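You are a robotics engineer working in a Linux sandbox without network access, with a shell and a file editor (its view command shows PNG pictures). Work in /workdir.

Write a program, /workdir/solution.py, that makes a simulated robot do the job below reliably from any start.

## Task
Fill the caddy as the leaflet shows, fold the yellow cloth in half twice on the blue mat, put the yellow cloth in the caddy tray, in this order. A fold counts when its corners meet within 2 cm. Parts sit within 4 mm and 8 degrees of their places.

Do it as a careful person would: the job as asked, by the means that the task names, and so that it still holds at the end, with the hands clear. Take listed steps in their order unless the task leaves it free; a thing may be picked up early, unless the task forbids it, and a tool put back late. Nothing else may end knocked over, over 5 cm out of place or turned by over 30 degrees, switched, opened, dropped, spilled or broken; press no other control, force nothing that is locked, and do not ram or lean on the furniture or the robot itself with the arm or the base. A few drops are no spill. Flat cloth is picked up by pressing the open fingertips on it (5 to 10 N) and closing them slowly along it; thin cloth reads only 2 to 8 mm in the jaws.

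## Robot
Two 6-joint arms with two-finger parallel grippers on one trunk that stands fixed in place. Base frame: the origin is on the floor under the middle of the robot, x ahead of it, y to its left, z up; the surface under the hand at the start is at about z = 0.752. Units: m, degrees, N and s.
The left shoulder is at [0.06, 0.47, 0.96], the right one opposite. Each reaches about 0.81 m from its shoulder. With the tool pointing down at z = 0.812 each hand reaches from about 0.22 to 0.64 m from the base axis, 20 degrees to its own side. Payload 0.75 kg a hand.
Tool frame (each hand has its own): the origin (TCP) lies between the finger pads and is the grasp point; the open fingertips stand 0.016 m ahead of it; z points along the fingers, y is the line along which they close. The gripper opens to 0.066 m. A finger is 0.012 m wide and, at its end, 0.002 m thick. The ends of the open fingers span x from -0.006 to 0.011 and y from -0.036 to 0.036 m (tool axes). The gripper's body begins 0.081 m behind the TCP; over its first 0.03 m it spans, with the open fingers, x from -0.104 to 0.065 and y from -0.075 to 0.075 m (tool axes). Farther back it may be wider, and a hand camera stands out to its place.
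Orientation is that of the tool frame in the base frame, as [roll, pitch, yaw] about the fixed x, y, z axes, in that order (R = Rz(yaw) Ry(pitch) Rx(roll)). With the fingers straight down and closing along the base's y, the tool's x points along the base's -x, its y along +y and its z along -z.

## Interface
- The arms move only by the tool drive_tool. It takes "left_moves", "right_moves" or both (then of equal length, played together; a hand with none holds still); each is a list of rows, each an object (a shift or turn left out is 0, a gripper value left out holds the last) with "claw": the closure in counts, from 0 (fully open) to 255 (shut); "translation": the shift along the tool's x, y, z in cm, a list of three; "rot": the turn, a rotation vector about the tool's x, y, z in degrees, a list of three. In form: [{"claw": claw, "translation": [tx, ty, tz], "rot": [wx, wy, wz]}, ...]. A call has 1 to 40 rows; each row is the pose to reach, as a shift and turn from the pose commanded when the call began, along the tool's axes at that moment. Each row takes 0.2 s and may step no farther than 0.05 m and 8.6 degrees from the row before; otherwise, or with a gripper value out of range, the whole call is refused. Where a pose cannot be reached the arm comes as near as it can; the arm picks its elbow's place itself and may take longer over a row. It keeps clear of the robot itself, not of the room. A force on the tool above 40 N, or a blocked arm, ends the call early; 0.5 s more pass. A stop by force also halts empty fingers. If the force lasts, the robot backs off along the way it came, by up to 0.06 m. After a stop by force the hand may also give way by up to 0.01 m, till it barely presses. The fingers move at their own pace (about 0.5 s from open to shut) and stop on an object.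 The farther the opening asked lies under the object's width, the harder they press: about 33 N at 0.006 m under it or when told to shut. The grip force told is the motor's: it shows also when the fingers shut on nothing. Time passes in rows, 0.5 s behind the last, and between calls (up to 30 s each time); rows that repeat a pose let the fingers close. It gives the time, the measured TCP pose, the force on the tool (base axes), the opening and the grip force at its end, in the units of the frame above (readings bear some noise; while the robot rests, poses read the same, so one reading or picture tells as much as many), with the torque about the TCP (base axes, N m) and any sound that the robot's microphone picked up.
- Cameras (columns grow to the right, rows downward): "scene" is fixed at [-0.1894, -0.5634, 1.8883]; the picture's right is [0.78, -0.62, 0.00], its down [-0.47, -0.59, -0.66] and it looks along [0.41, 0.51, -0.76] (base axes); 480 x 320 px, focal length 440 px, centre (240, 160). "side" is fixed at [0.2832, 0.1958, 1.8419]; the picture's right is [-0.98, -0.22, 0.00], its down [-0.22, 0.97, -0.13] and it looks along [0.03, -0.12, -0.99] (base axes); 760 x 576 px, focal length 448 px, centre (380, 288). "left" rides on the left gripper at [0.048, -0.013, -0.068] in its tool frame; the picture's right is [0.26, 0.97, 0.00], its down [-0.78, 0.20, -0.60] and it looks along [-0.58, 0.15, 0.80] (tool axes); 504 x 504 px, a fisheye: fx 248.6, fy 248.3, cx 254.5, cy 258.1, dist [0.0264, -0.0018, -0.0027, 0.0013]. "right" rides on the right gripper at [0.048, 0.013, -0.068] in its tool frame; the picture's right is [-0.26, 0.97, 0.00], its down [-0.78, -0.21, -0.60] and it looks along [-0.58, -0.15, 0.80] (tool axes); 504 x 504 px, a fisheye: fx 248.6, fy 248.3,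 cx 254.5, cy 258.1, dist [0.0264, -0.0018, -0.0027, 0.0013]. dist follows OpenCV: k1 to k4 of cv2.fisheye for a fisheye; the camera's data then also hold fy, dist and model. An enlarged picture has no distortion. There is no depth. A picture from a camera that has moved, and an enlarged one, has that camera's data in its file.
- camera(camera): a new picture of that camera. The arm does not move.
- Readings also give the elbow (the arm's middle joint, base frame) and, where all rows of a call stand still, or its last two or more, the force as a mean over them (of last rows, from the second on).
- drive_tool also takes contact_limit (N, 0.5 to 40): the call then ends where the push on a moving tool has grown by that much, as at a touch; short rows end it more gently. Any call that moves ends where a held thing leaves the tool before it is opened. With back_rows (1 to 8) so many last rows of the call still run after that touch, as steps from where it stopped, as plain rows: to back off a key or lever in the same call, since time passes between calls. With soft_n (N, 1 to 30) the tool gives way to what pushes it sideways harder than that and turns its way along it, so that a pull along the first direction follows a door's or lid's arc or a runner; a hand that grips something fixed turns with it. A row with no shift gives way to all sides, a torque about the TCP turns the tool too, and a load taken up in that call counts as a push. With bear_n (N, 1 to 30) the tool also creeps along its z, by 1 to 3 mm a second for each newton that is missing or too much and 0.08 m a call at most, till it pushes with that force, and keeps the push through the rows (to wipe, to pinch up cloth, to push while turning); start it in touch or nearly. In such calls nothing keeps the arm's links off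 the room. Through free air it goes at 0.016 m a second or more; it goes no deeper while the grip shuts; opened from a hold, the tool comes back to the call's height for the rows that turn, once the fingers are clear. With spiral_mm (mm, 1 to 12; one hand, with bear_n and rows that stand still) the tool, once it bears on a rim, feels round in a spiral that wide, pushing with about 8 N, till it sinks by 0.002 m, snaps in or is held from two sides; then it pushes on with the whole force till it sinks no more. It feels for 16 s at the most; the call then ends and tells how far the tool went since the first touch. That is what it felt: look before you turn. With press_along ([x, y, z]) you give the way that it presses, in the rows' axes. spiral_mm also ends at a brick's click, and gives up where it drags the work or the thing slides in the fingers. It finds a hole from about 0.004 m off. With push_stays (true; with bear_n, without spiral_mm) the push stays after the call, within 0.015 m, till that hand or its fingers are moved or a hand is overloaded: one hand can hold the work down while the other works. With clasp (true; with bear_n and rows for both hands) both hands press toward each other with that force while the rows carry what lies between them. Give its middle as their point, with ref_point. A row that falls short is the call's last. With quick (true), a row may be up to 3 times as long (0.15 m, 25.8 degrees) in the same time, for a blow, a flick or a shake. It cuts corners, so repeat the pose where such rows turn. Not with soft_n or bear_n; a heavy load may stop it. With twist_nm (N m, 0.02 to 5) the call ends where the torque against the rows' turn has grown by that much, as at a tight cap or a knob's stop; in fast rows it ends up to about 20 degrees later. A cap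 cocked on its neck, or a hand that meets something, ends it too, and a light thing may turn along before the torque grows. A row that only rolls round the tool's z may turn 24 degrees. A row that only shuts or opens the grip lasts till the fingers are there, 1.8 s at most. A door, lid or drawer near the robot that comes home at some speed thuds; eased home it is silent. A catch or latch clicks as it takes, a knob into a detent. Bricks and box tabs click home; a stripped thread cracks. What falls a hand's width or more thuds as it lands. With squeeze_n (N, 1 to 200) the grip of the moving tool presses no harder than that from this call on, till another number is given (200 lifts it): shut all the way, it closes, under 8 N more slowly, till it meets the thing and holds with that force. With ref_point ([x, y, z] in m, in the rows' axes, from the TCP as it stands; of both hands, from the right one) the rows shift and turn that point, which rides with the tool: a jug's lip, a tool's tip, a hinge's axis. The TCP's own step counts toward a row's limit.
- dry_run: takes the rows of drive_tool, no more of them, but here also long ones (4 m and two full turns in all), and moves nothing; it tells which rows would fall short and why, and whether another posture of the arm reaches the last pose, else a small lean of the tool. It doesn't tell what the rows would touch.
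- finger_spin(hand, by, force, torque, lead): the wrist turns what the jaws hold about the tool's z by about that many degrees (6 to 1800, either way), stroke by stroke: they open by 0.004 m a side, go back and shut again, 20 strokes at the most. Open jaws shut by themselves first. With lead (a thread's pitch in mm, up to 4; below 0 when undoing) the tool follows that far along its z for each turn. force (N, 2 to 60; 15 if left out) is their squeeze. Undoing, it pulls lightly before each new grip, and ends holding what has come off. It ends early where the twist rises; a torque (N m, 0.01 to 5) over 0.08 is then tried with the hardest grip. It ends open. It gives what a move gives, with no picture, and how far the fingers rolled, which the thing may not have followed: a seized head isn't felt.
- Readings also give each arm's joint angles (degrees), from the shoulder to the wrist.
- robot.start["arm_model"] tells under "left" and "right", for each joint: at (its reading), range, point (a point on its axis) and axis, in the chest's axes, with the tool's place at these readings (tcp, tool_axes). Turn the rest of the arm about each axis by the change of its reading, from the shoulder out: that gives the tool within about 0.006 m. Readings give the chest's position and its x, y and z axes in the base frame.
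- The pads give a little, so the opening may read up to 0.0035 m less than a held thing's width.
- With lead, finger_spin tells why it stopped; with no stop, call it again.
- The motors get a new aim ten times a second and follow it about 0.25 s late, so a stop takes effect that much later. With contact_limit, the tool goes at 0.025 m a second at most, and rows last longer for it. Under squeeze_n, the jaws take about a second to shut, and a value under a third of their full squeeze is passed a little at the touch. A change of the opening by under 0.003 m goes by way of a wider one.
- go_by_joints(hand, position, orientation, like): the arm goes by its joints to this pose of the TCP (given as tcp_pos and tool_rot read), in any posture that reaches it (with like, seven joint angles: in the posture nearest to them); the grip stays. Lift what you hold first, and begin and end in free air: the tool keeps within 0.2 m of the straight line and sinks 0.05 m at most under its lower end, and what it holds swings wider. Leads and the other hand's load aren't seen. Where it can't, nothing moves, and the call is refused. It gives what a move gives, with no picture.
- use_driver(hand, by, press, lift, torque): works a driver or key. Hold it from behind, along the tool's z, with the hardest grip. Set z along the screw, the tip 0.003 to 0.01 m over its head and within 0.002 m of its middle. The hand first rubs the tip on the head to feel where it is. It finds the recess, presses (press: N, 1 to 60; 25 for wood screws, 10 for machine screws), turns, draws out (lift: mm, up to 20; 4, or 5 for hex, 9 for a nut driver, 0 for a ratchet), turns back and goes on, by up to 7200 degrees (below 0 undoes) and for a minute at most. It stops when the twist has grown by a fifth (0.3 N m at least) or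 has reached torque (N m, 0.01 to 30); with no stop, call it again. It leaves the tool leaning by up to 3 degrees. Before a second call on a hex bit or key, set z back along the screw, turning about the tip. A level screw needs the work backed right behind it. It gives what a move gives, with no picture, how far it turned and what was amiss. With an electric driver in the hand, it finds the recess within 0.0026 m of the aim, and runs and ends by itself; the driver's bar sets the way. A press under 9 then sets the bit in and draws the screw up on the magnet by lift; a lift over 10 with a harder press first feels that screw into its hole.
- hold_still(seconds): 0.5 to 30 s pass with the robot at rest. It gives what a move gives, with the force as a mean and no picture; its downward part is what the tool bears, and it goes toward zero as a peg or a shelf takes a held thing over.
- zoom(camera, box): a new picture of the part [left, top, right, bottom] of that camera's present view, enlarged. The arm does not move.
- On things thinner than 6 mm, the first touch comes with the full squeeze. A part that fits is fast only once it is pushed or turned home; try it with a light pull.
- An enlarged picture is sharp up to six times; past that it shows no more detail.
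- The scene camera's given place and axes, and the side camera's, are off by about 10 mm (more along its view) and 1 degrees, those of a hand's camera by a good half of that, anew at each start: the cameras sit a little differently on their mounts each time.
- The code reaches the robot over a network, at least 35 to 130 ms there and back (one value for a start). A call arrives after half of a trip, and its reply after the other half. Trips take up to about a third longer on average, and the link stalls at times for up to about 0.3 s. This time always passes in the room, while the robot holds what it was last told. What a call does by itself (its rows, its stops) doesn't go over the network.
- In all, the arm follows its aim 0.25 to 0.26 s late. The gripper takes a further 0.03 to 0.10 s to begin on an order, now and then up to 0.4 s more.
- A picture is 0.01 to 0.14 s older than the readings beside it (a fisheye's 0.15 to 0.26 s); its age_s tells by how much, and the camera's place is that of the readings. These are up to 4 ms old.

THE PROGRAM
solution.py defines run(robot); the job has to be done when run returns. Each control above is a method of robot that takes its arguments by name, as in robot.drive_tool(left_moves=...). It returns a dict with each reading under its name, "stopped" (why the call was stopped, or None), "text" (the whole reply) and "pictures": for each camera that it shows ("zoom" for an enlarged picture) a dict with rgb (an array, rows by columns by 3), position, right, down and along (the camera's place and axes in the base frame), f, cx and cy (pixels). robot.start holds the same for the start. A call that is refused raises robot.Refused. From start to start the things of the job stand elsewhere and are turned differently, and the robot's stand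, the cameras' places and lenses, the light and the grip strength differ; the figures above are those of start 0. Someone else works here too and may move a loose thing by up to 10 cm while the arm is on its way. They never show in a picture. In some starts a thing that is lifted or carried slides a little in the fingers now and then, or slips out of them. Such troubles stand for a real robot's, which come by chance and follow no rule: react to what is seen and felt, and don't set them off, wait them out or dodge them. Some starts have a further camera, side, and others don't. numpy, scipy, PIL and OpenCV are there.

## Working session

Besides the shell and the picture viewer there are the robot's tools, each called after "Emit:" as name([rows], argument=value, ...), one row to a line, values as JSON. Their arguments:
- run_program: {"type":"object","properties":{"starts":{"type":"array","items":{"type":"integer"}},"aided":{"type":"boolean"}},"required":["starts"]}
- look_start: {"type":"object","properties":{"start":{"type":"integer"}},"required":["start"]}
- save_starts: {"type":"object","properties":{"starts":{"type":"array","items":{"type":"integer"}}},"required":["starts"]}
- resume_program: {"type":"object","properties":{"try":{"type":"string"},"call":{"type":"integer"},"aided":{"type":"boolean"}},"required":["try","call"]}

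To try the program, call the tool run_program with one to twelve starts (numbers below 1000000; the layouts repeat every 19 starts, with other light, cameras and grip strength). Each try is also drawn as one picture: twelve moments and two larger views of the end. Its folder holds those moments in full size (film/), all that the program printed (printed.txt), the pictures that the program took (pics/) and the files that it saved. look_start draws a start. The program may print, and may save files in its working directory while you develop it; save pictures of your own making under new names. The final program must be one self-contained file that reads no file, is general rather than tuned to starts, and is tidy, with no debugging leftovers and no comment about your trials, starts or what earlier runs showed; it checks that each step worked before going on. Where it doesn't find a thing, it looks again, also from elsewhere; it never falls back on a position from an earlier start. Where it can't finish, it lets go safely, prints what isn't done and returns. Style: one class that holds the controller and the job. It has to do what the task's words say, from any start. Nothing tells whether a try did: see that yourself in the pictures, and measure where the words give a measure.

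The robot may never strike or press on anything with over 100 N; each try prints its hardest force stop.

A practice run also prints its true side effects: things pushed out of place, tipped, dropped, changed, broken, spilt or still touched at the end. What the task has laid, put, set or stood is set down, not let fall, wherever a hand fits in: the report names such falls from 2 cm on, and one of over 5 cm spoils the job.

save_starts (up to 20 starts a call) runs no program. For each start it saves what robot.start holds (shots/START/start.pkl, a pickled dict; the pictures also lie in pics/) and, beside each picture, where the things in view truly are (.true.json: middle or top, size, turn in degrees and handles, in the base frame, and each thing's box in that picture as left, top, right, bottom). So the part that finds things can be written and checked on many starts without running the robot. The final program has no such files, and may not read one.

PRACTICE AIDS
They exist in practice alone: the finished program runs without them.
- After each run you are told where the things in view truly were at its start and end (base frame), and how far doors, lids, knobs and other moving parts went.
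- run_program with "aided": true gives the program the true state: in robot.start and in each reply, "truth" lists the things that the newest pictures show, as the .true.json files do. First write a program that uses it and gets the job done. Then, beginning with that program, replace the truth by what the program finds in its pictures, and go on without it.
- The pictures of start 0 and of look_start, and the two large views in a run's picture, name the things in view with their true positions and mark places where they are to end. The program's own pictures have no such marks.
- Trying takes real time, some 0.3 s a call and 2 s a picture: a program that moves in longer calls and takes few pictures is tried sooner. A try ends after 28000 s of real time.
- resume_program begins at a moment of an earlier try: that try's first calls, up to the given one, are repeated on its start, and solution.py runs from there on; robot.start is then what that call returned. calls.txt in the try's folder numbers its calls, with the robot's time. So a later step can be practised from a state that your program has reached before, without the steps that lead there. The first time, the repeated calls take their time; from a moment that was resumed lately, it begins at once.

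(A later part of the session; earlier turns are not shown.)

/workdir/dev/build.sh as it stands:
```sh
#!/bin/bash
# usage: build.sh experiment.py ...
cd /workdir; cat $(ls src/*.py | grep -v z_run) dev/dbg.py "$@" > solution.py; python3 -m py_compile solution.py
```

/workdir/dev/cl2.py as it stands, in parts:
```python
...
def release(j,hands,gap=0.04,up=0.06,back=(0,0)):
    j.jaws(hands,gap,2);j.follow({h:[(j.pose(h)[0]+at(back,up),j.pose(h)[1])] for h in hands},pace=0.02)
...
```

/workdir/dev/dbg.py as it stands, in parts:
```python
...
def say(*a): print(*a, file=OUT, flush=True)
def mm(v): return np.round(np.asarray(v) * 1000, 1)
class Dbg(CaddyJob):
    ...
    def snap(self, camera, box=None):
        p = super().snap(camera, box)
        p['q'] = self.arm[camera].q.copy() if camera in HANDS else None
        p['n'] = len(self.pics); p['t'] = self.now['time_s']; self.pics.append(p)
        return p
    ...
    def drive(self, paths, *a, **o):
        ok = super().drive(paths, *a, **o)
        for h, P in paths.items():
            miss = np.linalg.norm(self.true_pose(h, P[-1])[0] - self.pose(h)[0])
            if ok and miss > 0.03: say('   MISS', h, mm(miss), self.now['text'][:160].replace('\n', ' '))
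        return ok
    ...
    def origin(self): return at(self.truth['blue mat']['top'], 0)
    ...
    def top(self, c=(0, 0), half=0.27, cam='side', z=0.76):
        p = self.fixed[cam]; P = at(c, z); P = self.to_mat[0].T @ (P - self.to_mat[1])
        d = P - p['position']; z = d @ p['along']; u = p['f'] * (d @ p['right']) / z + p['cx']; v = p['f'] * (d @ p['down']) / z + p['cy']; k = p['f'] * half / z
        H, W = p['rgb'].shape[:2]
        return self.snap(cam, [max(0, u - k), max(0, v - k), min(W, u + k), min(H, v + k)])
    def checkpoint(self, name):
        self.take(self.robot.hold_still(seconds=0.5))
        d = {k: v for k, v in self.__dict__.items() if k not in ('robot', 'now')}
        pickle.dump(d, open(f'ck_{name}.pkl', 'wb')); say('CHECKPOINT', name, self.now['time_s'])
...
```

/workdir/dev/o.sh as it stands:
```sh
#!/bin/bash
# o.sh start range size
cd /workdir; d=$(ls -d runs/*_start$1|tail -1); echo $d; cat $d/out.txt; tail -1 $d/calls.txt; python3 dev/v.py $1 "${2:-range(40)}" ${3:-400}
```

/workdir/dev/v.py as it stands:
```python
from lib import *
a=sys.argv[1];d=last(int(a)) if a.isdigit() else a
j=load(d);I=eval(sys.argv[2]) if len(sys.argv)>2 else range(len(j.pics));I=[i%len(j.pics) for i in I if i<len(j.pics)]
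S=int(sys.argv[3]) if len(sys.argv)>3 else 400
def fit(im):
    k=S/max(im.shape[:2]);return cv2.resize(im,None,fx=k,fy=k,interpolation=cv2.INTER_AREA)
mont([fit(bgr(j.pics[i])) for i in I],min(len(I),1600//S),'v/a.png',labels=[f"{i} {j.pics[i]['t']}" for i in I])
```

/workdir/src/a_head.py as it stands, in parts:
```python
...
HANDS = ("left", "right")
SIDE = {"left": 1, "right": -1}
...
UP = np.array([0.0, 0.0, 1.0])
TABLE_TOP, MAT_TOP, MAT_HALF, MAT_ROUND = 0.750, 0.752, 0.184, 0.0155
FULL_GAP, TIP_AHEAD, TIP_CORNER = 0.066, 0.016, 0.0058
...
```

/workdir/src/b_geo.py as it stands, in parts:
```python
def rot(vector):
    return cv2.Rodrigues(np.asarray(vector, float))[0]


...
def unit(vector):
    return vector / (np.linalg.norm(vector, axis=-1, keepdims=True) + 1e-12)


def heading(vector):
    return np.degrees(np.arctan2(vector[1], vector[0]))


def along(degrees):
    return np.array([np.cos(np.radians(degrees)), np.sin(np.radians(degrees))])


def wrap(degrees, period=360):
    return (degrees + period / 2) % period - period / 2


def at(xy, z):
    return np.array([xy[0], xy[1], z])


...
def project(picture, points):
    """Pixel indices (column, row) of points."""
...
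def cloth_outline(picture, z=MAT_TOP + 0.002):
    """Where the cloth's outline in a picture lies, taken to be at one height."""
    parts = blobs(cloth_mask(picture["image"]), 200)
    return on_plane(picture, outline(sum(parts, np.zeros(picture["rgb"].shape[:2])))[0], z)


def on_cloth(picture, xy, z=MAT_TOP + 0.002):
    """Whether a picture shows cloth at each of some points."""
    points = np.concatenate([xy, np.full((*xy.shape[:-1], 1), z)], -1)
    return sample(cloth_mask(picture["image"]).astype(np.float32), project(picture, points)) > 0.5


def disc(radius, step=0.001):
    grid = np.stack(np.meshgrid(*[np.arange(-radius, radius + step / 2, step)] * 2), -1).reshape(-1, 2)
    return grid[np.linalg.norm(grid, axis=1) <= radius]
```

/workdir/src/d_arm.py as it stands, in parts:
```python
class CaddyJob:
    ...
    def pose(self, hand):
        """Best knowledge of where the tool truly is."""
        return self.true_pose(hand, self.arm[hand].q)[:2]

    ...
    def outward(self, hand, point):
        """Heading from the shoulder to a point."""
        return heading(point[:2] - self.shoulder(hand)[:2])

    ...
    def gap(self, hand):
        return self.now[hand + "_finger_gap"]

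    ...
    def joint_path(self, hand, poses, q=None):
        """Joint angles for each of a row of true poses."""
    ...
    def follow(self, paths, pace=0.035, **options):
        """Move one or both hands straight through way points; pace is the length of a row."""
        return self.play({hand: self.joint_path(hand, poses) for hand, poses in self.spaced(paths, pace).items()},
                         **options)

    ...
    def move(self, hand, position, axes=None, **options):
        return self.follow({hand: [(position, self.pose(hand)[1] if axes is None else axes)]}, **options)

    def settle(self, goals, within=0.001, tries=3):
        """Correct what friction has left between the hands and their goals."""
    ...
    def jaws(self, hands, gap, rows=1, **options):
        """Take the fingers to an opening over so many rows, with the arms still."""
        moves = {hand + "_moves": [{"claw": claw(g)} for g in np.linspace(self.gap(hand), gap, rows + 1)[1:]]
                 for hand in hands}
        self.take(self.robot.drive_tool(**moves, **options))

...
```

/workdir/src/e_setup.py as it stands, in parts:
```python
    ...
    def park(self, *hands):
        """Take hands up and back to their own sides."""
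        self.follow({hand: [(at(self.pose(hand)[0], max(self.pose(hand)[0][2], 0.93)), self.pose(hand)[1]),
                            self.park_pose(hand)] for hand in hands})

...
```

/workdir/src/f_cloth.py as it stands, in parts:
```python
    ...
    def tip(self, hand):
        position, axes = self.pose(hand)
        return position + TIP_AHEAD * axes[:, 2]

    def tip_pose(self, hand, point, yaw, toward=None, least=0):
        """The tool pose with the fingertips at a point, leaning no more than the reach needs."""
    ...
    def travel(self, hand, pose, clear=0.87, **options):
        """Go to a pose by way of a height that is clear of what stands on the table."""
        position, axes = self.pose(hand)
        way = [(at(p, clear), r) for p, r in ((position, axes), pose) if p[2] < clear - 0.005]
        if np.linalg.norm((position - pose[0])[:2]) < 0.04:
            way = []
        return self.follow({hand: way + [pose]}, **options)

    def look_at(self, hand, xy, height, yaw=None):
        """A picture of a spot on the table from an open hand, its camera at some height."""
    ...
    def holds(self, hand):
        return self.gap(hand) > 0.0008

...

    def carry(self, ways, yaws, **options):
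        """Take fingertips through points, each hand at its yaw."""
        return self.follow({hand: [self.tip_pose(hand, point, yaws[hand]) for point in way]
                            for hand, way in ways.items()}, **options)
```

```bash
cd /workdir && dev/o.sh 3
```

```text
runs/019_start3
  take left 46.6 tip [180.3 255.6] angle 113 u 120 yaw -60 tilt 8.0 True 0.0031 7.1
drop 0.3137280299376034
cloth  pic 0 [[-63, -53, 876], [-58, -177, 954], [24, -127, 1214], [-9, -113, 1015]] sides [147. 277. 202. 161.] 0.11 1.23
   look 1 right fit 1.00 sur 1.7 d [ 1.1 -2.7 -0.6] [ 0.23 -0.16 -0.01]
cloth  pic 2 [[-122, 50, 759], [-76, 110, 764], [87, 291, 753], [26, 133, 764]] sides [ 76. 244. 170. 170.] 0.31 0.795
CHECKPOINT trail 66.3
  take right 76.0 tip [-120.    53.2] angle 101 u 70 yaw 70 tilt 24.0 True 0.0019 29.1
   span 274.0 268.1 0.0031 0.0019
   span 299.0 290.4 0.0031 0.002
   span 324.0 310.6 0.0039 0.0024
cloth  pic 3 [[14, -148, 1087], [25, 36, 917], [68, 160, 1049], [24, 59, 930]] sides [251. 186. 162. 260.] 0.15 1.09
cloth  pic 6 [[-159, -156, 777], [-16, 35, 753], [-117, 185, 753], [-39, 58, 755]] sides [240. 181. 149. 246.] 0.38 0.786
CHECKPOINT tri 98.7
  take left 111.4 tip [-16.4  34.3] angle 110 u -175 yaw 2 tilt 1.0 False 0.0 22.6
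   stopped 124.3 stopped in row 3 (left hand): the held thing left the tool; the commanded pose is now the 
  take left 125.8 tip [-18.4  39.3] angle 114 u -170 yaw 2 tilt 2.0 False 0.0 22.6
  take left 141.7 tip [-15.2  28.1] angle 109 u -176 yaw 1 tilt 0.0 True 0.0016 27.4
   span 225.0 221.4 0.0016 0.0021
   span 250.0 229.2 0.0016 0.0021
cloth  pic 9 [[10, -119, 1082], [39, 104, 1056], [80, 124, 851], [38, -82, 811]] sides [226. 210. 214. 275.] 0.1 1.082
CHECKPOINT held 156.5
cloth  pic 11 [[-196, -122, 771], [-141, 106, 756], [57, 190, 753], [87, -101, 757]] sides [235. 215. 293. 284.] 0.91 0.776
CHECKPOINT laid 168.9
91 168.9 s hold_still
```

View /workdir/v/a.png

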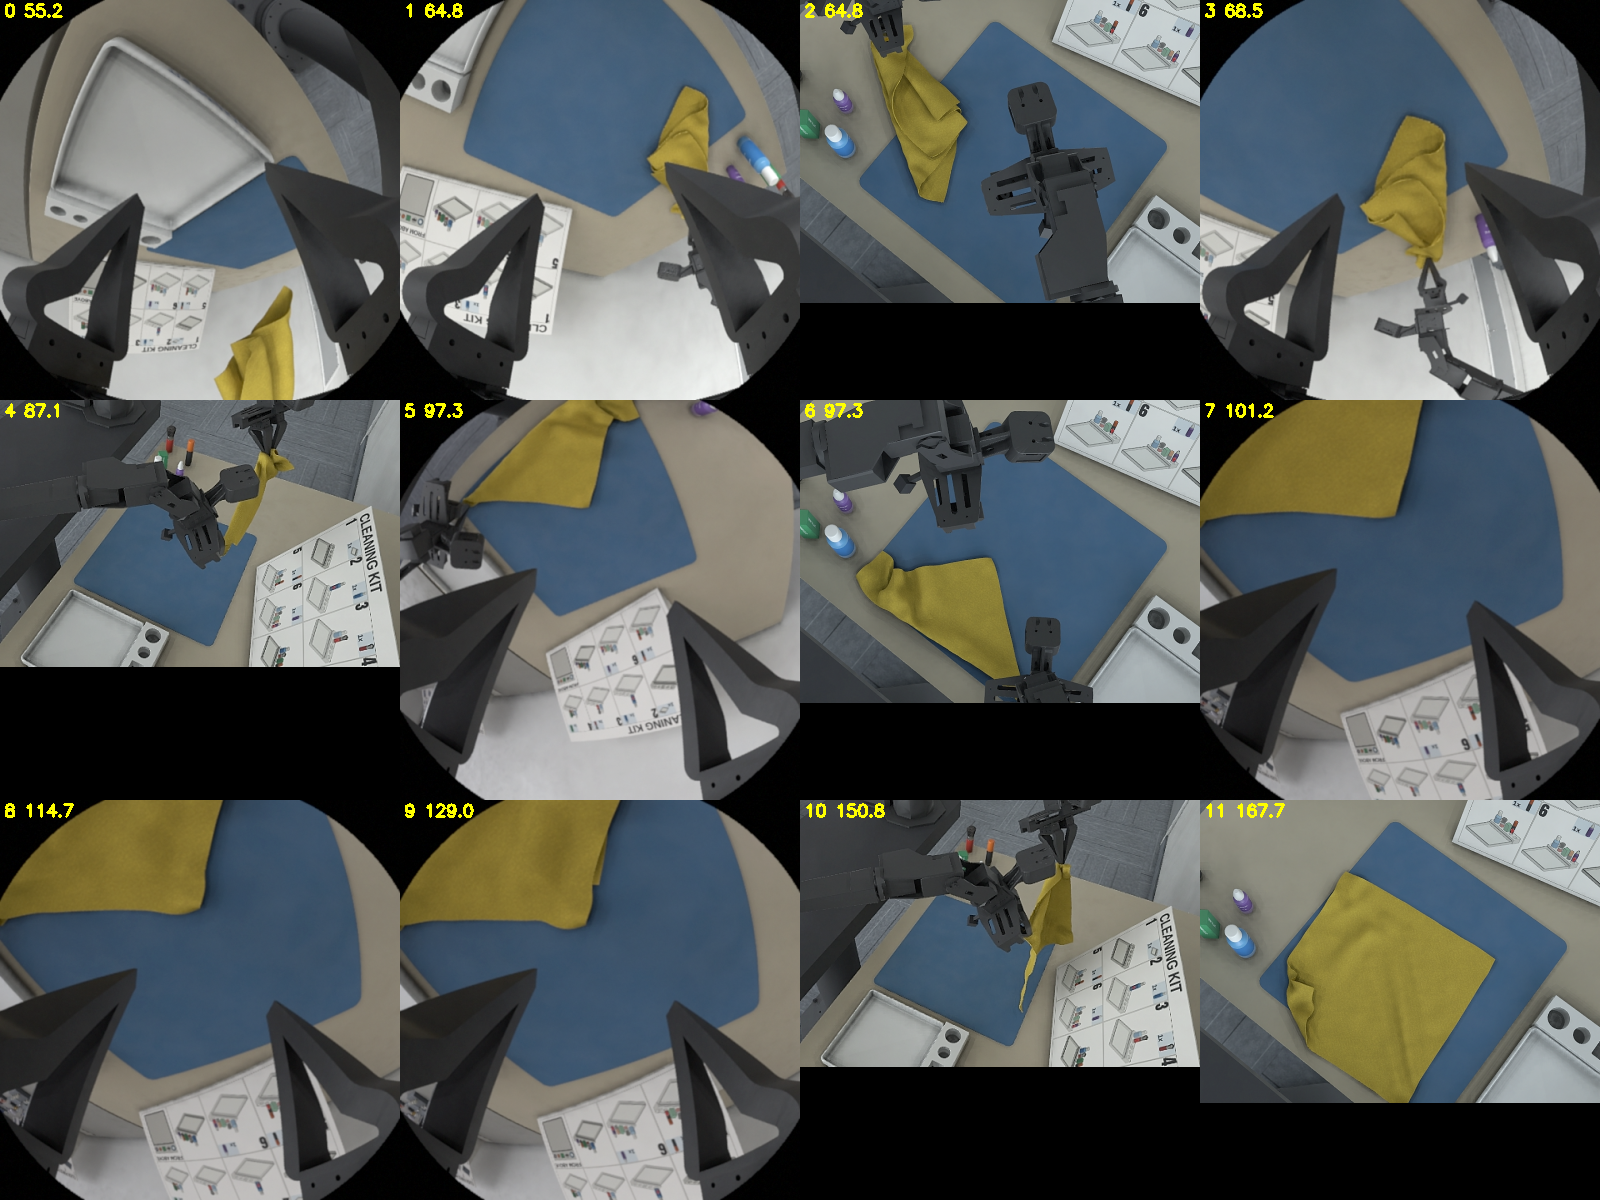

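```bash
cd /workdir
cat >> dev/cl2.py <<'E'
def corner_of(j,h,xy,away,height=0.17):
    p=j.look_at(h,xy,height);o=cloth_outline(p);o=o[np.linalg.norm(o-xy,axis=1)<0.06]
    xy=o[np.argmax(o@away)];D=disc(0.04);m=on_cloth(p,xy+D);return xy,unit(D[m].mean(0)),m.mean()*360
def pinchx(j,h,g,close,gap,force=7,rows=8,roll=0,slide=0,bear=False,z=MAT_TOP,tilt=0):
    """close: unit vector (inward) along which the fingers close; roll>0 lowers the outer finger; slide: share by which TCP moves inward"""
    out=j.outward(h,g);yaw=out+wrap(heading(close)+90-out,180)
    P,R=j.tip_pose(h,at(g,z),yaw,yaw,tilt);R=rot(np.radians(roll)*at(along(heading(close)-90),0))@R;P=at(g,z)-R[:,2]*TIP_AHEAD
    above=(P+0.025*UP,R);j.travel(h,above,gap=gap,rest=1);j.settle({h:above},0.002)
    j.drive({h:j.joint_path(h,[(P+k*UP,R) for k in[0.018,0.011,0.007,0.004,0.001,0.001,0.001]])},pushes=[0,0,0,0,force/2,force,force])
    a=mm(j.tip(h)-at(g,z));F=j.now[h+'_force'][2]
    if bear: j.jaws([h],0,rows=rows,bear_n=force,press_along=(-R[2]).tolist());ok=not j.now['stopped']
    else:
        S=np.linspace(0,1,rows+1)[1:].tolist()+[1,1]
        ok=j.drive({h:j.joint_path(h,[(P+0.001*UP+at(close,0)*slide*gap/2*s,R) for s in S])},[gap*(1-s) for s in S],[force+0.3*(k%2) for k in range(len(S))])
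    b=mm(j.tip(h)-at(g,z));g1=j.gap(h);f1=j.now[h+'_gripper_force']
    j.follow({h:[(j.pose(h)[0]+0.02*UP,R)]},pace=0.008,gap=0,rest=1)
    say('   press',a,F,'shut',ok,b,g1,f1,'up',j.gap(h),j.now[h+'_gripper_force'],'HELD' if j.holds(h) else 'empty')
    return j.holds(h)
def own(j):
    j.top((0,0.03),0.25);j.pics.pop();return np.array(j.truth['yellow cloth']['own_corners'])-j.origin()
E
cat > dev/e16.py <<'E'
CK='/workdir/runs/019_start3/ck_laid.pkl'
def experiment(j):
    h='left';xy=np.array([0.057,0.19]);away=along(50)
    for name,across,gap,d,o in(('A',0,.04,.008,{}),('A2',0,.04,.008,dict(roll=3,slide=1)),('A3',0,.03,.008,dict(roll=3,slide=1)),('E',1,.05,.018,{}),('D',0,.04,.026,{}),('F',1,.04,.03,{})):
        xy,u,ang=corner_of(j,h,xy,away);say(name,mm(xy),'angle',round(ang))
        pinchx(j,h,xy+u*d,along(heading(u)+90) if across else u,gap,**o)
        j.snap(h,[120,90,390,360]);say('   corner-tip',mm(own(j)[2]-j.tip(h)))
        j.move(h,j.pose(h)[0]-UP*0.012+at(-u,0)*0.004,rest=1);release(j,[h],gap=0.03)
    corner_of(j,h,xy,away)
E
dev/build.sh dev/cl2.py dev/e16.py
```

```text
(no output)
```

Emit:
resume_program(try="019_start3", call=91, aided=true)

```text
start 3: the program ran to its end; ended at 277 s after 75 calls; force stops 0; side effects: none; picture: runs/020_start3/film.png
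truly, at the start (base frame, m): screen mist bottle middle [0.319, 0.275, 0.806], turned 108.0 degrees; dusting brush middle [0.279, 0.461, 0.796], turned -12.0 degrees; swab box middle [0.307, 0.341, 0.79], turned 126.0 degrees; lens pen middle [0.364, 0.424, 0.796], turned -70.0 degrees; dropper bottle middle [0.374, 0.321, 0.793], turned -69.0 degrees; yellow cloth middle [0.585, 0.385, 0.767], its own corners [[0.476, 0.425, 0.757], [0.505, 0.346, 0.751], [0.647, 0.308, 0.751], [0.627, 0.471, 0.769]], 32% lying open; blue mat top [0.47, 0.04, 0.752], turned -90.0 degrees; caddy tray top [0.405, -0.27, 0.754], turned -90.0 degrees; cleaning caddy middle [0.433, -0.27, 0.767], turned -90.0 degrees
truly, at the end (base frame, m): screen mist bottle middle [0.319, 0.275, 0.806], turned 108.0 degrees; dusting brush middle [0.279, 0.461, 0.796], turned -12.0 degrees; swab box middle [0.307, 0.341, 0.79], turned 126.0 degrees; lens pen middle [0.364, 0.424, 0.796], turned -70.0 degrees; dropper bottle middle [0.374, 0.321, 0.793], turned -69.0 degrees; yellow cloth middle [0.415, 0.083, 0.756], its own corners [[0.282, -0.071, 0.771], [0.353, 0.151, 0.756], [0.536, 0.23, 0.774], [0.565, -0.033, 0.757]], 84% lying open; blue mat top [0.47, 0.04, 0.752], turned -90.0 degrees; caddy tray top [0.405, -0.27, 0.754], turned -90.0 degrees; cleaning caddy middle [0.433, -0.27, 0.767], turned -90.0 degrees; leaflet middle [0.82, -0.065, 0.883], turned -77.0 degrees
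```

```bash
cd /workdir && dev/o.sh 3 "range(13)" 266
```

```text
runs/020_start3
A [ 56.1 188.3] angle 101
   stopped 180.3 stopped in row 5 (left hand): the held thing left the tool; the commanded pose is now the 
   press [0.3 0.3 1.3] 14.3 shut True [-4.3 -8.1  1.3] 0.0043 3.9 up 0.0 23.3 empty
   corner-tip [  9.9  19.2 -15.8]
A2 [ 56.7 192.9] angle 95
   press [-0.5 -1.   0.2] 7.6 shut True [ -7.3 -12.3   0.9] 0.0053 4.0 up 0.0018 28.4 HELD
   corner-tip [ 2.7 -0.5 14.6]
A3 [ 63.9 188.5] angle 106
   press [-0.1  1.1  0.3] 10.0 shut True [-9.  -5.8  1.3] 0.0018 13.7 up 0.0018 13.5 HELD
   corner-tip [-2.2  4.  17. ]
E [ 65.4 198.2] angle 100
   press [0.3 1.  0.2] 6.1 shut True [1.3 3.2 0. ] 0.0058 3.8 up 0.0022 28.9 HELD
   corner-tip [-10.7 -10.1  18.9]
D [ 70.7 181.8] angle 109
   press [-1.1 -0.1  1.8] 7.9 shut True [-3.8 -4.3  1.5] 0.0014 29.0 up 0.0014 28.6 HELD
   corner-tip [-6.5 11.6 13.4]
F [ 58.7 195.3] angle 115
   press [0.3 0.2 1.3] 10.8 shut True [ 1.  -0.4  1.3] 0.004 3.8 up 0.0022 29.1 HELD
   corner-tip [31.2 15.6  7.3]
166 277.2 s camera
```

View /workdir/v/a.png

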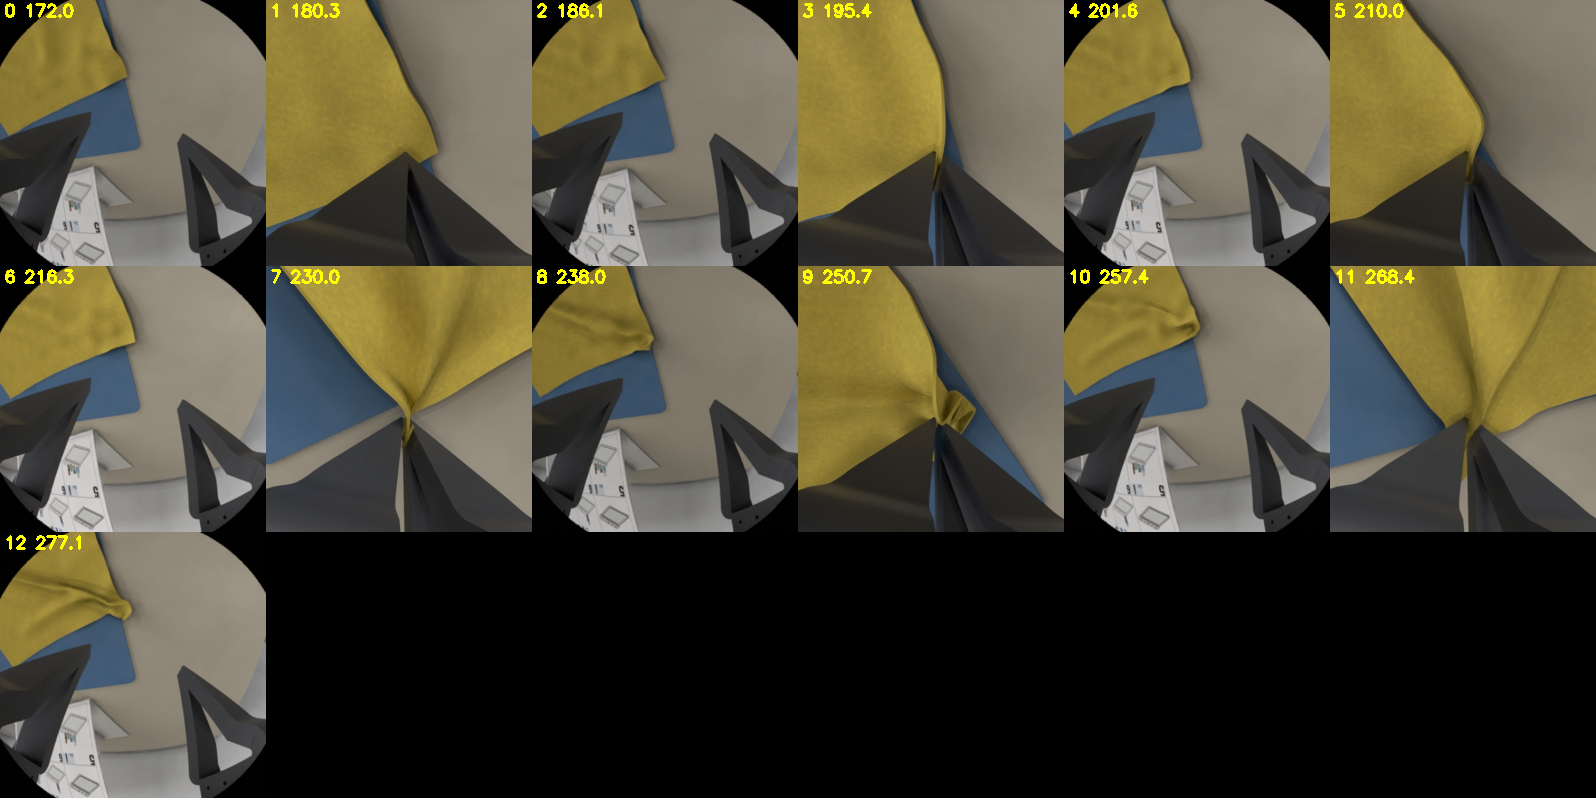

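```bash
cd /workdir
python3 - <<'E'
s=open('/workdir/src/f_cloth.py').read()
a=s.index('    def carry(')
s=s[:a]+'''    def scoop(self, hand, rim, inward, yaw=None, inside=0.024, gap=0.034, z=MAT_TOP, force=7):
        """Pin the cloth with one fingertip and slide the other under its rim; gives the yaw if it is held."""
        middle = rim + inward * (inside - gap / 2)
        near = self.outward(hand, middle) if yaw is None else yaw
        yaw = near + wrap(heading(inward) + 90 - near, 180)
        axes = self.tip_pose(hand, at(rim + inward * inside, z), yaw, yaw + 180 * (abs(wrap(yaw - self.outward(hand, rim))) > 90))[1]
        axes = rot(np.radians(3) * at(along(heading(inward) - 90), 0)) @ axes
        position = at(middle, z) - TIP_AHEAD * axes[:, 2]
        above = (position + 0.025 * UP, axes)
        self.travel(hand, above, gap=gap, rest=1)
        self.settle({hand: above}, 0.002)
        heights = [0.018, 0.011, 0.007, 0.004, 0.001, 0.001, 0.001]
        shares = np.r_[np.linspace(0, 1, 9)[1:], 1, 1]
        poses = [(position + height * UP, axes) for height in heights]
        poses += [(position + at(inward * share * gap / 2, 0.001), axes) for share in shares]
        self.drive({hand: self.joint_path(hand, poses)}, np.r_[np.full(7, gap), gap * (1 - shares)],
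                   np.r_[0, 0, 0, 0, force / 2, force + 0.3 * (np.arange(12) % 2)])
        self.follow({hand: [(self.pose(hand)[0] + 0.015 * UP, axes)]}, pace=0.008, gap=0, rest=1)
        return self.holds(hand)

    def carry(self, ways, **options):
        """Take fingertips through way points, each a position and a yaw."""
        return self.follow({hand: [self.tip_pose(hand, np.asarray(point, float), yaw) for point, yaw in way]
                            for hand, way in ways.items()}, **options)
'''
open('/workdir/src/f_cloth.py','w').write(s)
E
cat > dev/cl3.py <<'E'
def cl(j,c=(0.0,0.03),half=0.25,tag='',keep=True):
    j.top(c,half)
    if not keep: j.pics.pop()
    if not j.truth: return
    c=j.truth['yellow cloth'];C=np.array(c['own_corners'])-j.origin()
    say('cloth',tag,'pic',len(j.pics)-1,mm(C).round().astype(int).tolist(),'sides',mm(np.linalg.norm(C-np.roll(C,-1,0),axis=1)).round(),c['lies_open'],c['top_z']);return C
def span(j): return np.linalg.norm(j.tip('left')-j.tip('right'))
def release(j,hands,gap=0.03,up=0.06,back=(0,0)):
    j.jaws(hands,gap,2);j.follow({h:[(j.pose(h)[0]+at(back,up),j.pose(h)[1])] for h in hands},pace=0.02)
def pair(x,w,z,yaw=90,mid=None):
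    mid=max(0,w/2-0.15) if mid is None else mid
    return {h:(np.array([x,mid+SIDE[h]*w/2,z]),-SIDE[h]*yaw) for h in HANDS}
def ways(*P): return {h:[p[h] for p in P] for h in HANDS}
def corner_of(j,h,xy,away,height=0.17):
    p=j.look_at(h,xy,height);o=cloth_outline(p);o=o[np.linalg.norm(o-xy,axis=1)<0.06];j.pics.pop()
    xy=o[np.argmax(o@away)];D=disc(0.04);m=on_cloth(p,xy+D);return xy,unit(D[m].mean(0)),m.mean()*360
def take(j,h,xy,away,**o):
    for k in range(3):
        xy,u,ang=corner_of(j,h,np.array(xy)[:2],away);ok=j.scoop(h,xy,u,**o);say('  scoop',h,j.now['time_s'],mm(xy),'u',round(heading(u)),'ang',round(ang),'tilt',np.degrees(np.arccos(-j.pose(h)[1][2,2])).round(),ok,j.gap(h),j.now[h+'_gripper_force'])
        if ok: return xy
    raise RuntimeError('no scoop')
def lay2(j,drop=0.285,far=0.14,near=-0.15):
    w=max(0.2,span(j)-0.02)
    j.carry(ways({h:(j.tip(h)+UP*0.08,-SIDE[h]*70) for h in HANDS},pair(0.02,w,1.07)),rest=2)
    while w<0.46:
        w+=0.02;j.carry(ways(pair(0.02,w,1.07)),rest=1,pace=0.02);say('   span',mm(w),mm(span(j)),j.gap('left'),j.gap('right'))
        if w-span(j)>0.01:break
    w=span(j)-0.004;cl(j,keep=False);z=MAT_TOP+drop
    j.carry(ways(pair(far,w,1.07),pair(far,w,z+0.005)),rest=2);j.top((0.05,0),0.3,'scene',.92)
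    j.carry(ways(pair(far-0.07,w,z-0.045),pair(near+0.1,w,0.86),pair(near+0.03,w,0.785,115),pair(near,w,0.760,135)),rest=1,pace=0.025)
    return w
E
cat > dev/e17.py <<'E'
CK='/workdir/runs/019_start3/ck_laid.pkl'
def experiment(j):
    L,Rr='left','right'
    take(j,L,(0.057,0.19),along(50));take(j,Rr,(0.087,-0.101),along(-40))
    lay2(j);j.top((0,0),0.25,'scene',.78);release(j,HANDS);j.park(*HANDS);C=cl(j);j.checkpoint('flat')
    k={(h,f):np.argmax(C[:,:2]@[f,SIDE[h]]) for h in HANDS for f in(1,-1)}
    for h in HANDS: take(j,h,C[k[h,1]],unit(np.array([1,SIDE[h]])))
    S={h:j.tip(h) for h in HANDS};E={h:C[k[h,-1]]+np.array([.0125,-.0125*SIDE[h],.009]) for h in HANDS}
    j.carry({h:[(S[h]+(E[h]-S[h])*s+UP*z,-SIDE[h]*(45+90*s)) for s,z in((.1,.05),(.3,.09),(.5,.1),(.7,.08),(.9,.035),(1,0))] for h in HANDS},pace=0.02,rest=1)
    j.settle({h:j.tip_pose(h,E[h],-SIDE[h]*135) for h in HANDS},0.002);j.top((0,0),0.25,'scene',.78);cl(j,keep=False)
    release(j,HANDS);j.park(*HANDS);C=cl(j);say('err',[mm(np.linalg.norm(C[k[h,1]]-C[k[h,-1]])) for h in HANDS]);j.checkpoint('fold1')
E
dev/build.sh dev/cl3.py dev/e17.py
```

```text
(no output)
```

Emit:
resume_program(try="019_start3", call=91, aided=true)

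```text
start 3: the program ran to its end; ended at 263 s after 50 calls; force stops 0; side effects: none; picture: runs/021_start3/film.png
truly, at the start (base frame, m): screen mist bottle middle [0.319, 0.275, 0.806], turned 108.0 degrees; dusting brush middle [0.279, 0.461, 0.796], turned -12.0 degrees; swab box middle [0.307, 0.341, 0.79], turned 126.0 degrees; lens pen middle [0.364, 0.424, 0.796], turned -70.0 degrees; dropper bottle middle [0.374, 0.321, 0.793], turned -69.0 degrees; yellow cloth middle [0.585, 0.385, 0.767], its own corners [[0.476, 0.425, 0.757], [0.505, 0.346, 0.751], [0.647, 0.308, 0.751], [0.627, 0.471, 0.769]], 32% lying open; blue mat top [0.47, 0.04, 0.752], turned -90.0 degrees; caddy tray top [0.405, -0.27, 0.754], turned -90.0 degrees; cleaning caddy middle [0.433, -0.27, 0.767], turned -90.0 degrees
truly, at the end (base frame, m): screen mist bottle middle [0.319, 0.275, 0.806], turned 108.0 degrees; dusting brush middle [0.279, 0.461, 0.796], turned -12.0 degrees; swab box middle [0.307, 0.341, 0.79], turned 126.0 degrees; lens pen middle [0.364, 0.424, 0.796], turned -70.0 degrees; dropper bottle middle [0.374, 0.321, 0.793], turned -69.0 degrees; yellow cloth middle [0.365, 0.034, 0.756], its own corners [[0.305, -0.098, 0.785], [0.299, 0.14, 0.768], [0.306, 0.186, 0.754], [0.313, -0.105, 0.754]], 51% lying open; blue mat top [0.47, 0.04, 0.752], turned -90.0 degrees; caddy tray top [0.405, -0.27, 0.754], turned -90.0 degrees; cleaning caddy middle [0.433, -0.27, 0.767], turned -90.0 degrees
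```

```bash
cd /workdir && dev/o.sh 3
```

```text
runs/021_start3
  scoop left 179.4 [ 56.1 188.3] u -125 ang 100 tilt 3.0 True 0.0018 5.6
  scoop right 191.7 [ 87.7 -95.5] u 143 ang 104 tilt 18.0 True 0.0015 29.2
   span 260.2 258.3 0.0018 0.0015
   span 280.2 271.7 0.0018 0.0015
   span 300.2 279.3 0.0018 0.0015
cloth  pic -1 [[2, -149, 804], [-14, 114, 807], [11, 153, 1083], [12, -137, 1078]] sides [264. 280. 290. 274.] 0.09 1.084
cloth  pic 2 [[127, -151, 753], [103, 111, 753], [-163, 150, 756], [-157, -144, 756]] sides [263. 269. 294. 284.] 0.94 0.775
CHECKPOINT flat 216.5
  scoop left 231.0 [112.1 121.4] u -136 ang 124 tilt 6.0 True 0.0024 9.7
  scoop right 243.1 [ 126.9 -147.8] u 125 ang 89 tilt 18.0 True 0.0021 4.5
cloth  pic 3 [[-148, -129, 764], [-152, 121, 762], [-163, 148, 757], [-157, -144, 757]] sides [250.  30. 292.  19.] 0.45 0.781
cloth  pic 4 [[-165, -138, 785], [-171, 100, 768], [-164, 146, 754], [-157, -145, 754]] sides [239.  49. 291.  33.] 0.51 0.787
err [np.float64(48.6), np.float64(32.8)]
CHECKPOINT fold1 262.5
141 262.5 s hold_still
```

View /workdir/v/a.png

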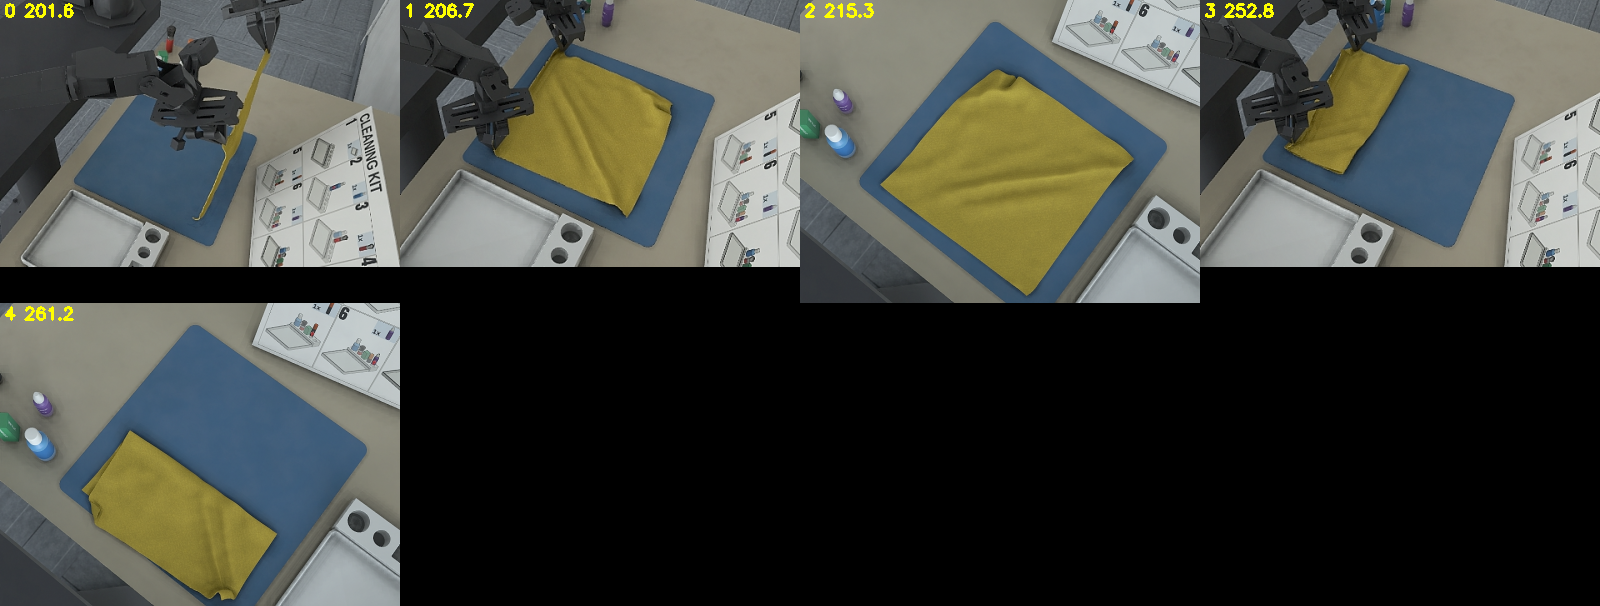

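```bash
cd /workdir && grep -n hold_still runs/021_start3/calls.txt; cat > dev/e18.py <<'E'
CK='/workdir/runs/021_start3/ck_flat.pkl'
def close_up(j,h,xy,yaw=None,height=0.12,half=55):
    p=j.look_at(h,np.array(xy),height,yaw);u,v=project(p,at(xy,0.755));j.pics.pop();return j.snap(h,[u-half,v-half,u+half,v+half])
def experiment(j):
    close_up(j,'left',(0.095,0.11),half=80);close_up(j,'left',(0.095,0.11),-100,half=80);j.park('left');close_up(j,'right',(0.115,-0.14),half=80)
    close_up(j,'right',(-0.14,-0.13),half=80)
E
dev/build.sh dev/cl3.py dev/e18.py
```

```text
18:18 27.5 s hold_still
35:35 66.3 s hold_still
55:55 98.7 s hold_still
86:86 156.5 s hold_still
91:91 168.9 s hold_still
116:116 216.5 s hold_still
141:141 262.5 s hold_still
```

Emit:
resume_program(try="021_start3", call=116)

```text
start 3: the program ran to its end; ended at 236 s after 13 calls; force stops 0; side effects: none; picture: runs/022_start3/film.png
truly, at the start (base frame, m): screen mist bottle middle [0.319, 0.275, 0.806], turned 108.0 degrees; dusting brush middle [0.279, 0.461, 0.796], turned -12.0 degrees; swab box middle [0.307, 0.341, 0.79], turned 126.0 degrees; lens pen middle [0.364, 0.424, 0.796], turned -70.0 degrees; dropper bottle middle [0.374, 0.321, 0.793], turned -69.0 degrees; yellow cloth middle [0.585, 0.385, 0.767], its own corners [[0.476, 0.425, 0.757], [0.505, 0.346, 0.751], [0.647, 0.308, 0.751], [0.627, 0.471, 0.769]], 32% lying open; blue mat top [0.47, 0.04, 0.752], turned -90.0 degrees; caddy tray top [0.405, -0.27, 0.754], turned -90.0 degrees; cleaning caddy middle [0.433, -0.27, 0.767], turned -90.0 degrees
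truly, at the end (base frame, m): screen mist bottle middle [0.319, 0.275, 0.806], turned 108.0 degrees; dusting brush middle [0.279, 0.461, 0.796], turned -12.0 degrees; swab box middle [0.307, 0.341, 0.79], turned 126.0 degrees; lens pen middle [0.364, 0.424, 0.796], turned -70.0 degrees; dropper bottle middle [0.374, 0.321, 0.793], turned -69.0 degrees; yellow cloth middle [0.455, 0.038, 0.755], its own corners [[0.597, -0.111, 0.753], [0.573, 0.151, 0.753], [0.307, 0.19, 0.756], [0.313, -0.104, 0.756]], 94% lying open; blue mat top [0.47, 0.04, 0.752], turned -90.0 degrees; caddy tray top [0.405, -0.27, 0.754], turned -90.0 degrees; cleaning caddy middle [0.433, -0.27, 0.767], turned -90.0 degrees
```

```bash
cd /workdir && dev/o.sh 3
```

```text
runs/022_start3
129 236.4 s zoom
```

View /workdir/v/a.png

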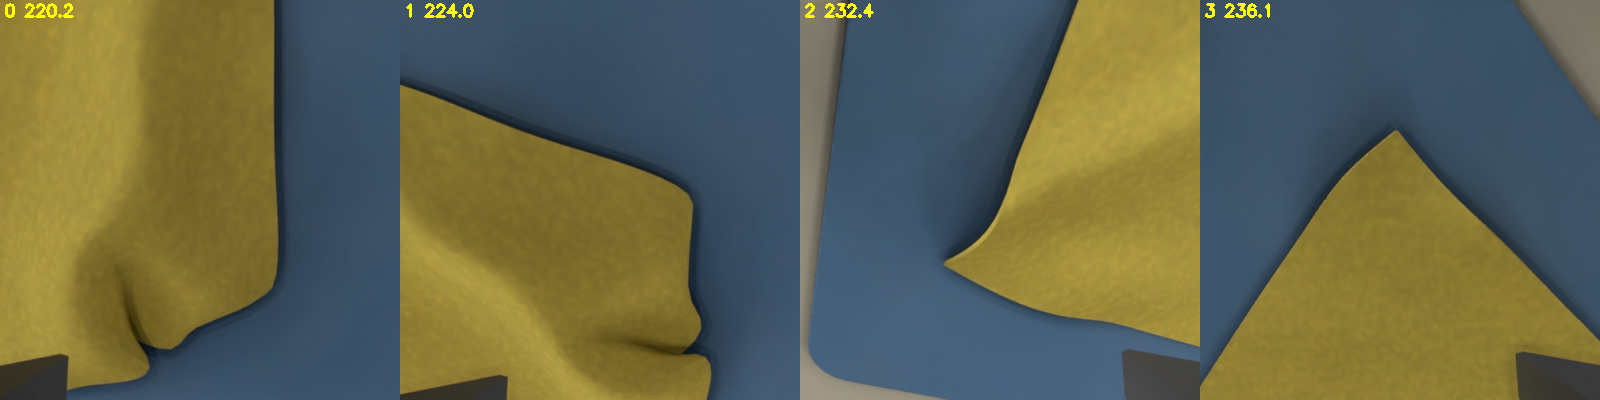

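```bash
cd /workdir
cat > dev/e19.py <<'E'
CK='/workdir/runs/021_start3/ck_fold1.pkl'
def experiment(j):
    L,Rr='left','right'
    p=j.look_at(L,np.array([-0.02,0.0]),0.45,0);o=cloth_outline(p);x0,x1=o[:,0].min(),o[:,0].max();xm=(x0+x1)/2
    m=o[abs(o[:,0]-xm)<0.01];yl,yr=m[:,1].max(),m[:,1].min();say(mm([x0,x1,yl,yr]))
    ok=j.scoop(L,np.array([xm,yl]),along(-90),inside=0.03,gap=0.04,yaw=0);say(ok,j.gap(L));j.snap(L,[120,90,390,360])
    S=j.tip(L);E=np.array([xm,yr+0.02,0.765])
    j.carry({L:[(S+(E-S)*s+UP*z,0) for s,z in((.1,.06),(.3,.1),(.5,.115))]},pace=0.02,rest=1);j.top((-0.05,0),0.2,'scene',.78)
    j.carry({L:[(S+(E-S)*s+UP*z,0) for s,z in((.7,.095),(.9,.045),(1,0))]},pace=0.02,rest=1);j.top((-0.05,0),0.2,'scene',.78)
    release(j,[L]);j.park(L);C=cl(j,(-0.05,-0.05),0.17);j.checkpoint('fold2')
    p=j.look_at(Rr,np.array([-0.09,-0.07]),0.3,0);o=cloth_outline(p);y0,y1=o[:,1].min(),o[:,1].max();ym=(y0+y1)/2
    m=o[abs(o[:,1]-ym)<0.01];x0,x1=m[:,0].min(),m[:,0].max();say(mm([x0,x1,y0,y1]))
    ok=j.scoop(Rr,np.array([x0,ym]),along(0),inside=0.035,gap=0.048,yaw=90);say(ok,j.gap(Rr));j.snap(Rr,[120,90,390,360])
    j.carry({Rr:[((x0+0.06,ym,0.85),90),((x0+0.12,ym,0.96),90),((0.0,-0.31,0.98),90)]},pace=0.025,rest=2);j.top((-0.05,-0.25),0.25,'scene',.85);cl(j,keep=False)
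    j.carry({Rr:[((0.0,-0.31,0.89),90),((-0.05,-0.31,0.85),90),((-0.1,-0.31,0.8),90),((-0.122,-0.31,0.768),90)]},pace=0.02,rest=2)
    release(j,[Rr]);j.park(Rr);j.move(Rr,j.pose(Rr)[0]+[-0.1,-0.15,0]);C=cl(j,(-0.05,-0.3),0.17)
E
dev/build.sh dev/cl3.py dev/e19.py
```

```text
(no output)
```

Emit:
resume_program(try="021_start3", call=141, aided=true)

```text
start 3: the program ran to its end; ended at 323 s after 32 calls; force stops 0; side effects: none; picture: runs/023_start3/film.png
truly, at the start (base frame, m): screen mist bottle middle [0.319, 0.275, 0.806], turned 108.0 degrees; dusting brush middle [0.279, 0.461, 0.796], turned -12.0 degrees; swab box middle [0.307, 0.341, 0.79], turned 126.0 degrees; lens pen middle [0.364, 0.424, 0.796], turned -70.0 degrees; dropper bottle middle [0.374, 0.321, 0.793], turned -69.0 degrees; yellow cloth middle [0.585, 0.385, 0.767], its own corners [[0.476, 0.425, 0.757], [0.505, 0.346, 0.751], [0.647, 0.308, 0.751], [0.627, 0.471, 0.769]], 32% lying open; blue mat top [0.47, 0.04, 0.752], turned -90.0 degrees; caddy tray top [0.405, -0.27, 0.754], turned -90.0 degrees; cleaning caddy middle [0.433, -0.27, 0.767], turned -90.0 degrees
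truly, at the end (base frame, m): screen mist bottle middle [0.319, 0.275, 0.806], turned 108.0 degrees; dusting brush middle [0.279, 0.461, 0.796], turned -12.0 degrees; swab box middle [0.307, 0.341, 0.79], turned 126.0 degrees; lens pen middle [0.364, 0.424, 0.796], turned -70.0 degrees; dropper bottle middle [0.374, 0.321, 0.793], turned -69.0 degrees; yellow cloth middle [0.454, -0.243, 0.776], its own corners [[0.443, -0.238, 0.755], [0.361, -0.291, 0.767], [0.462, -0.237, 0.755], [0.458, -0.138, 0.766]], 30% lying open; blue mat top [0.47, 0.04, 0.752], turned -90.0 degrees; caddy tray top [0.405, -0.27, 0.754], turned -90.0 degrees; cleaning caddy middle [0.433, -0.27, 0.767], turned -90.0 degrees
```

```bash
cd /workdir && dev/o.sh 3
```

```text
runs/023_start3
[-193.1  -25.6  143.1 -151.8]
True 0.0025
cloth  pic 4 [[-181, -149, 753], [-162, -132, 756], [-164, -159, 766], [-157, -145, 753]] sides [26. 29. 20. 24.] 0.28 0.773
CHECKPOINT fold2 290.5
[-189.1  -25.3 -171.5   -9.8]
True 0.0019
cloth  pic 7 [[-42, -277, 779], [19, -331, 962], [-1, -273, 755], [-32, -215, 776]] sides [200. 216.  69.  63.] 0.16 0.991
cloth  pic 8 [[-27, -278, 755], [-109, -331, 767], [-8, -277, 755], [-12, -178, 766]] sides [ 98. 115. 100. 102.] 0.3 0.821
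173 323.2 s zoom
```

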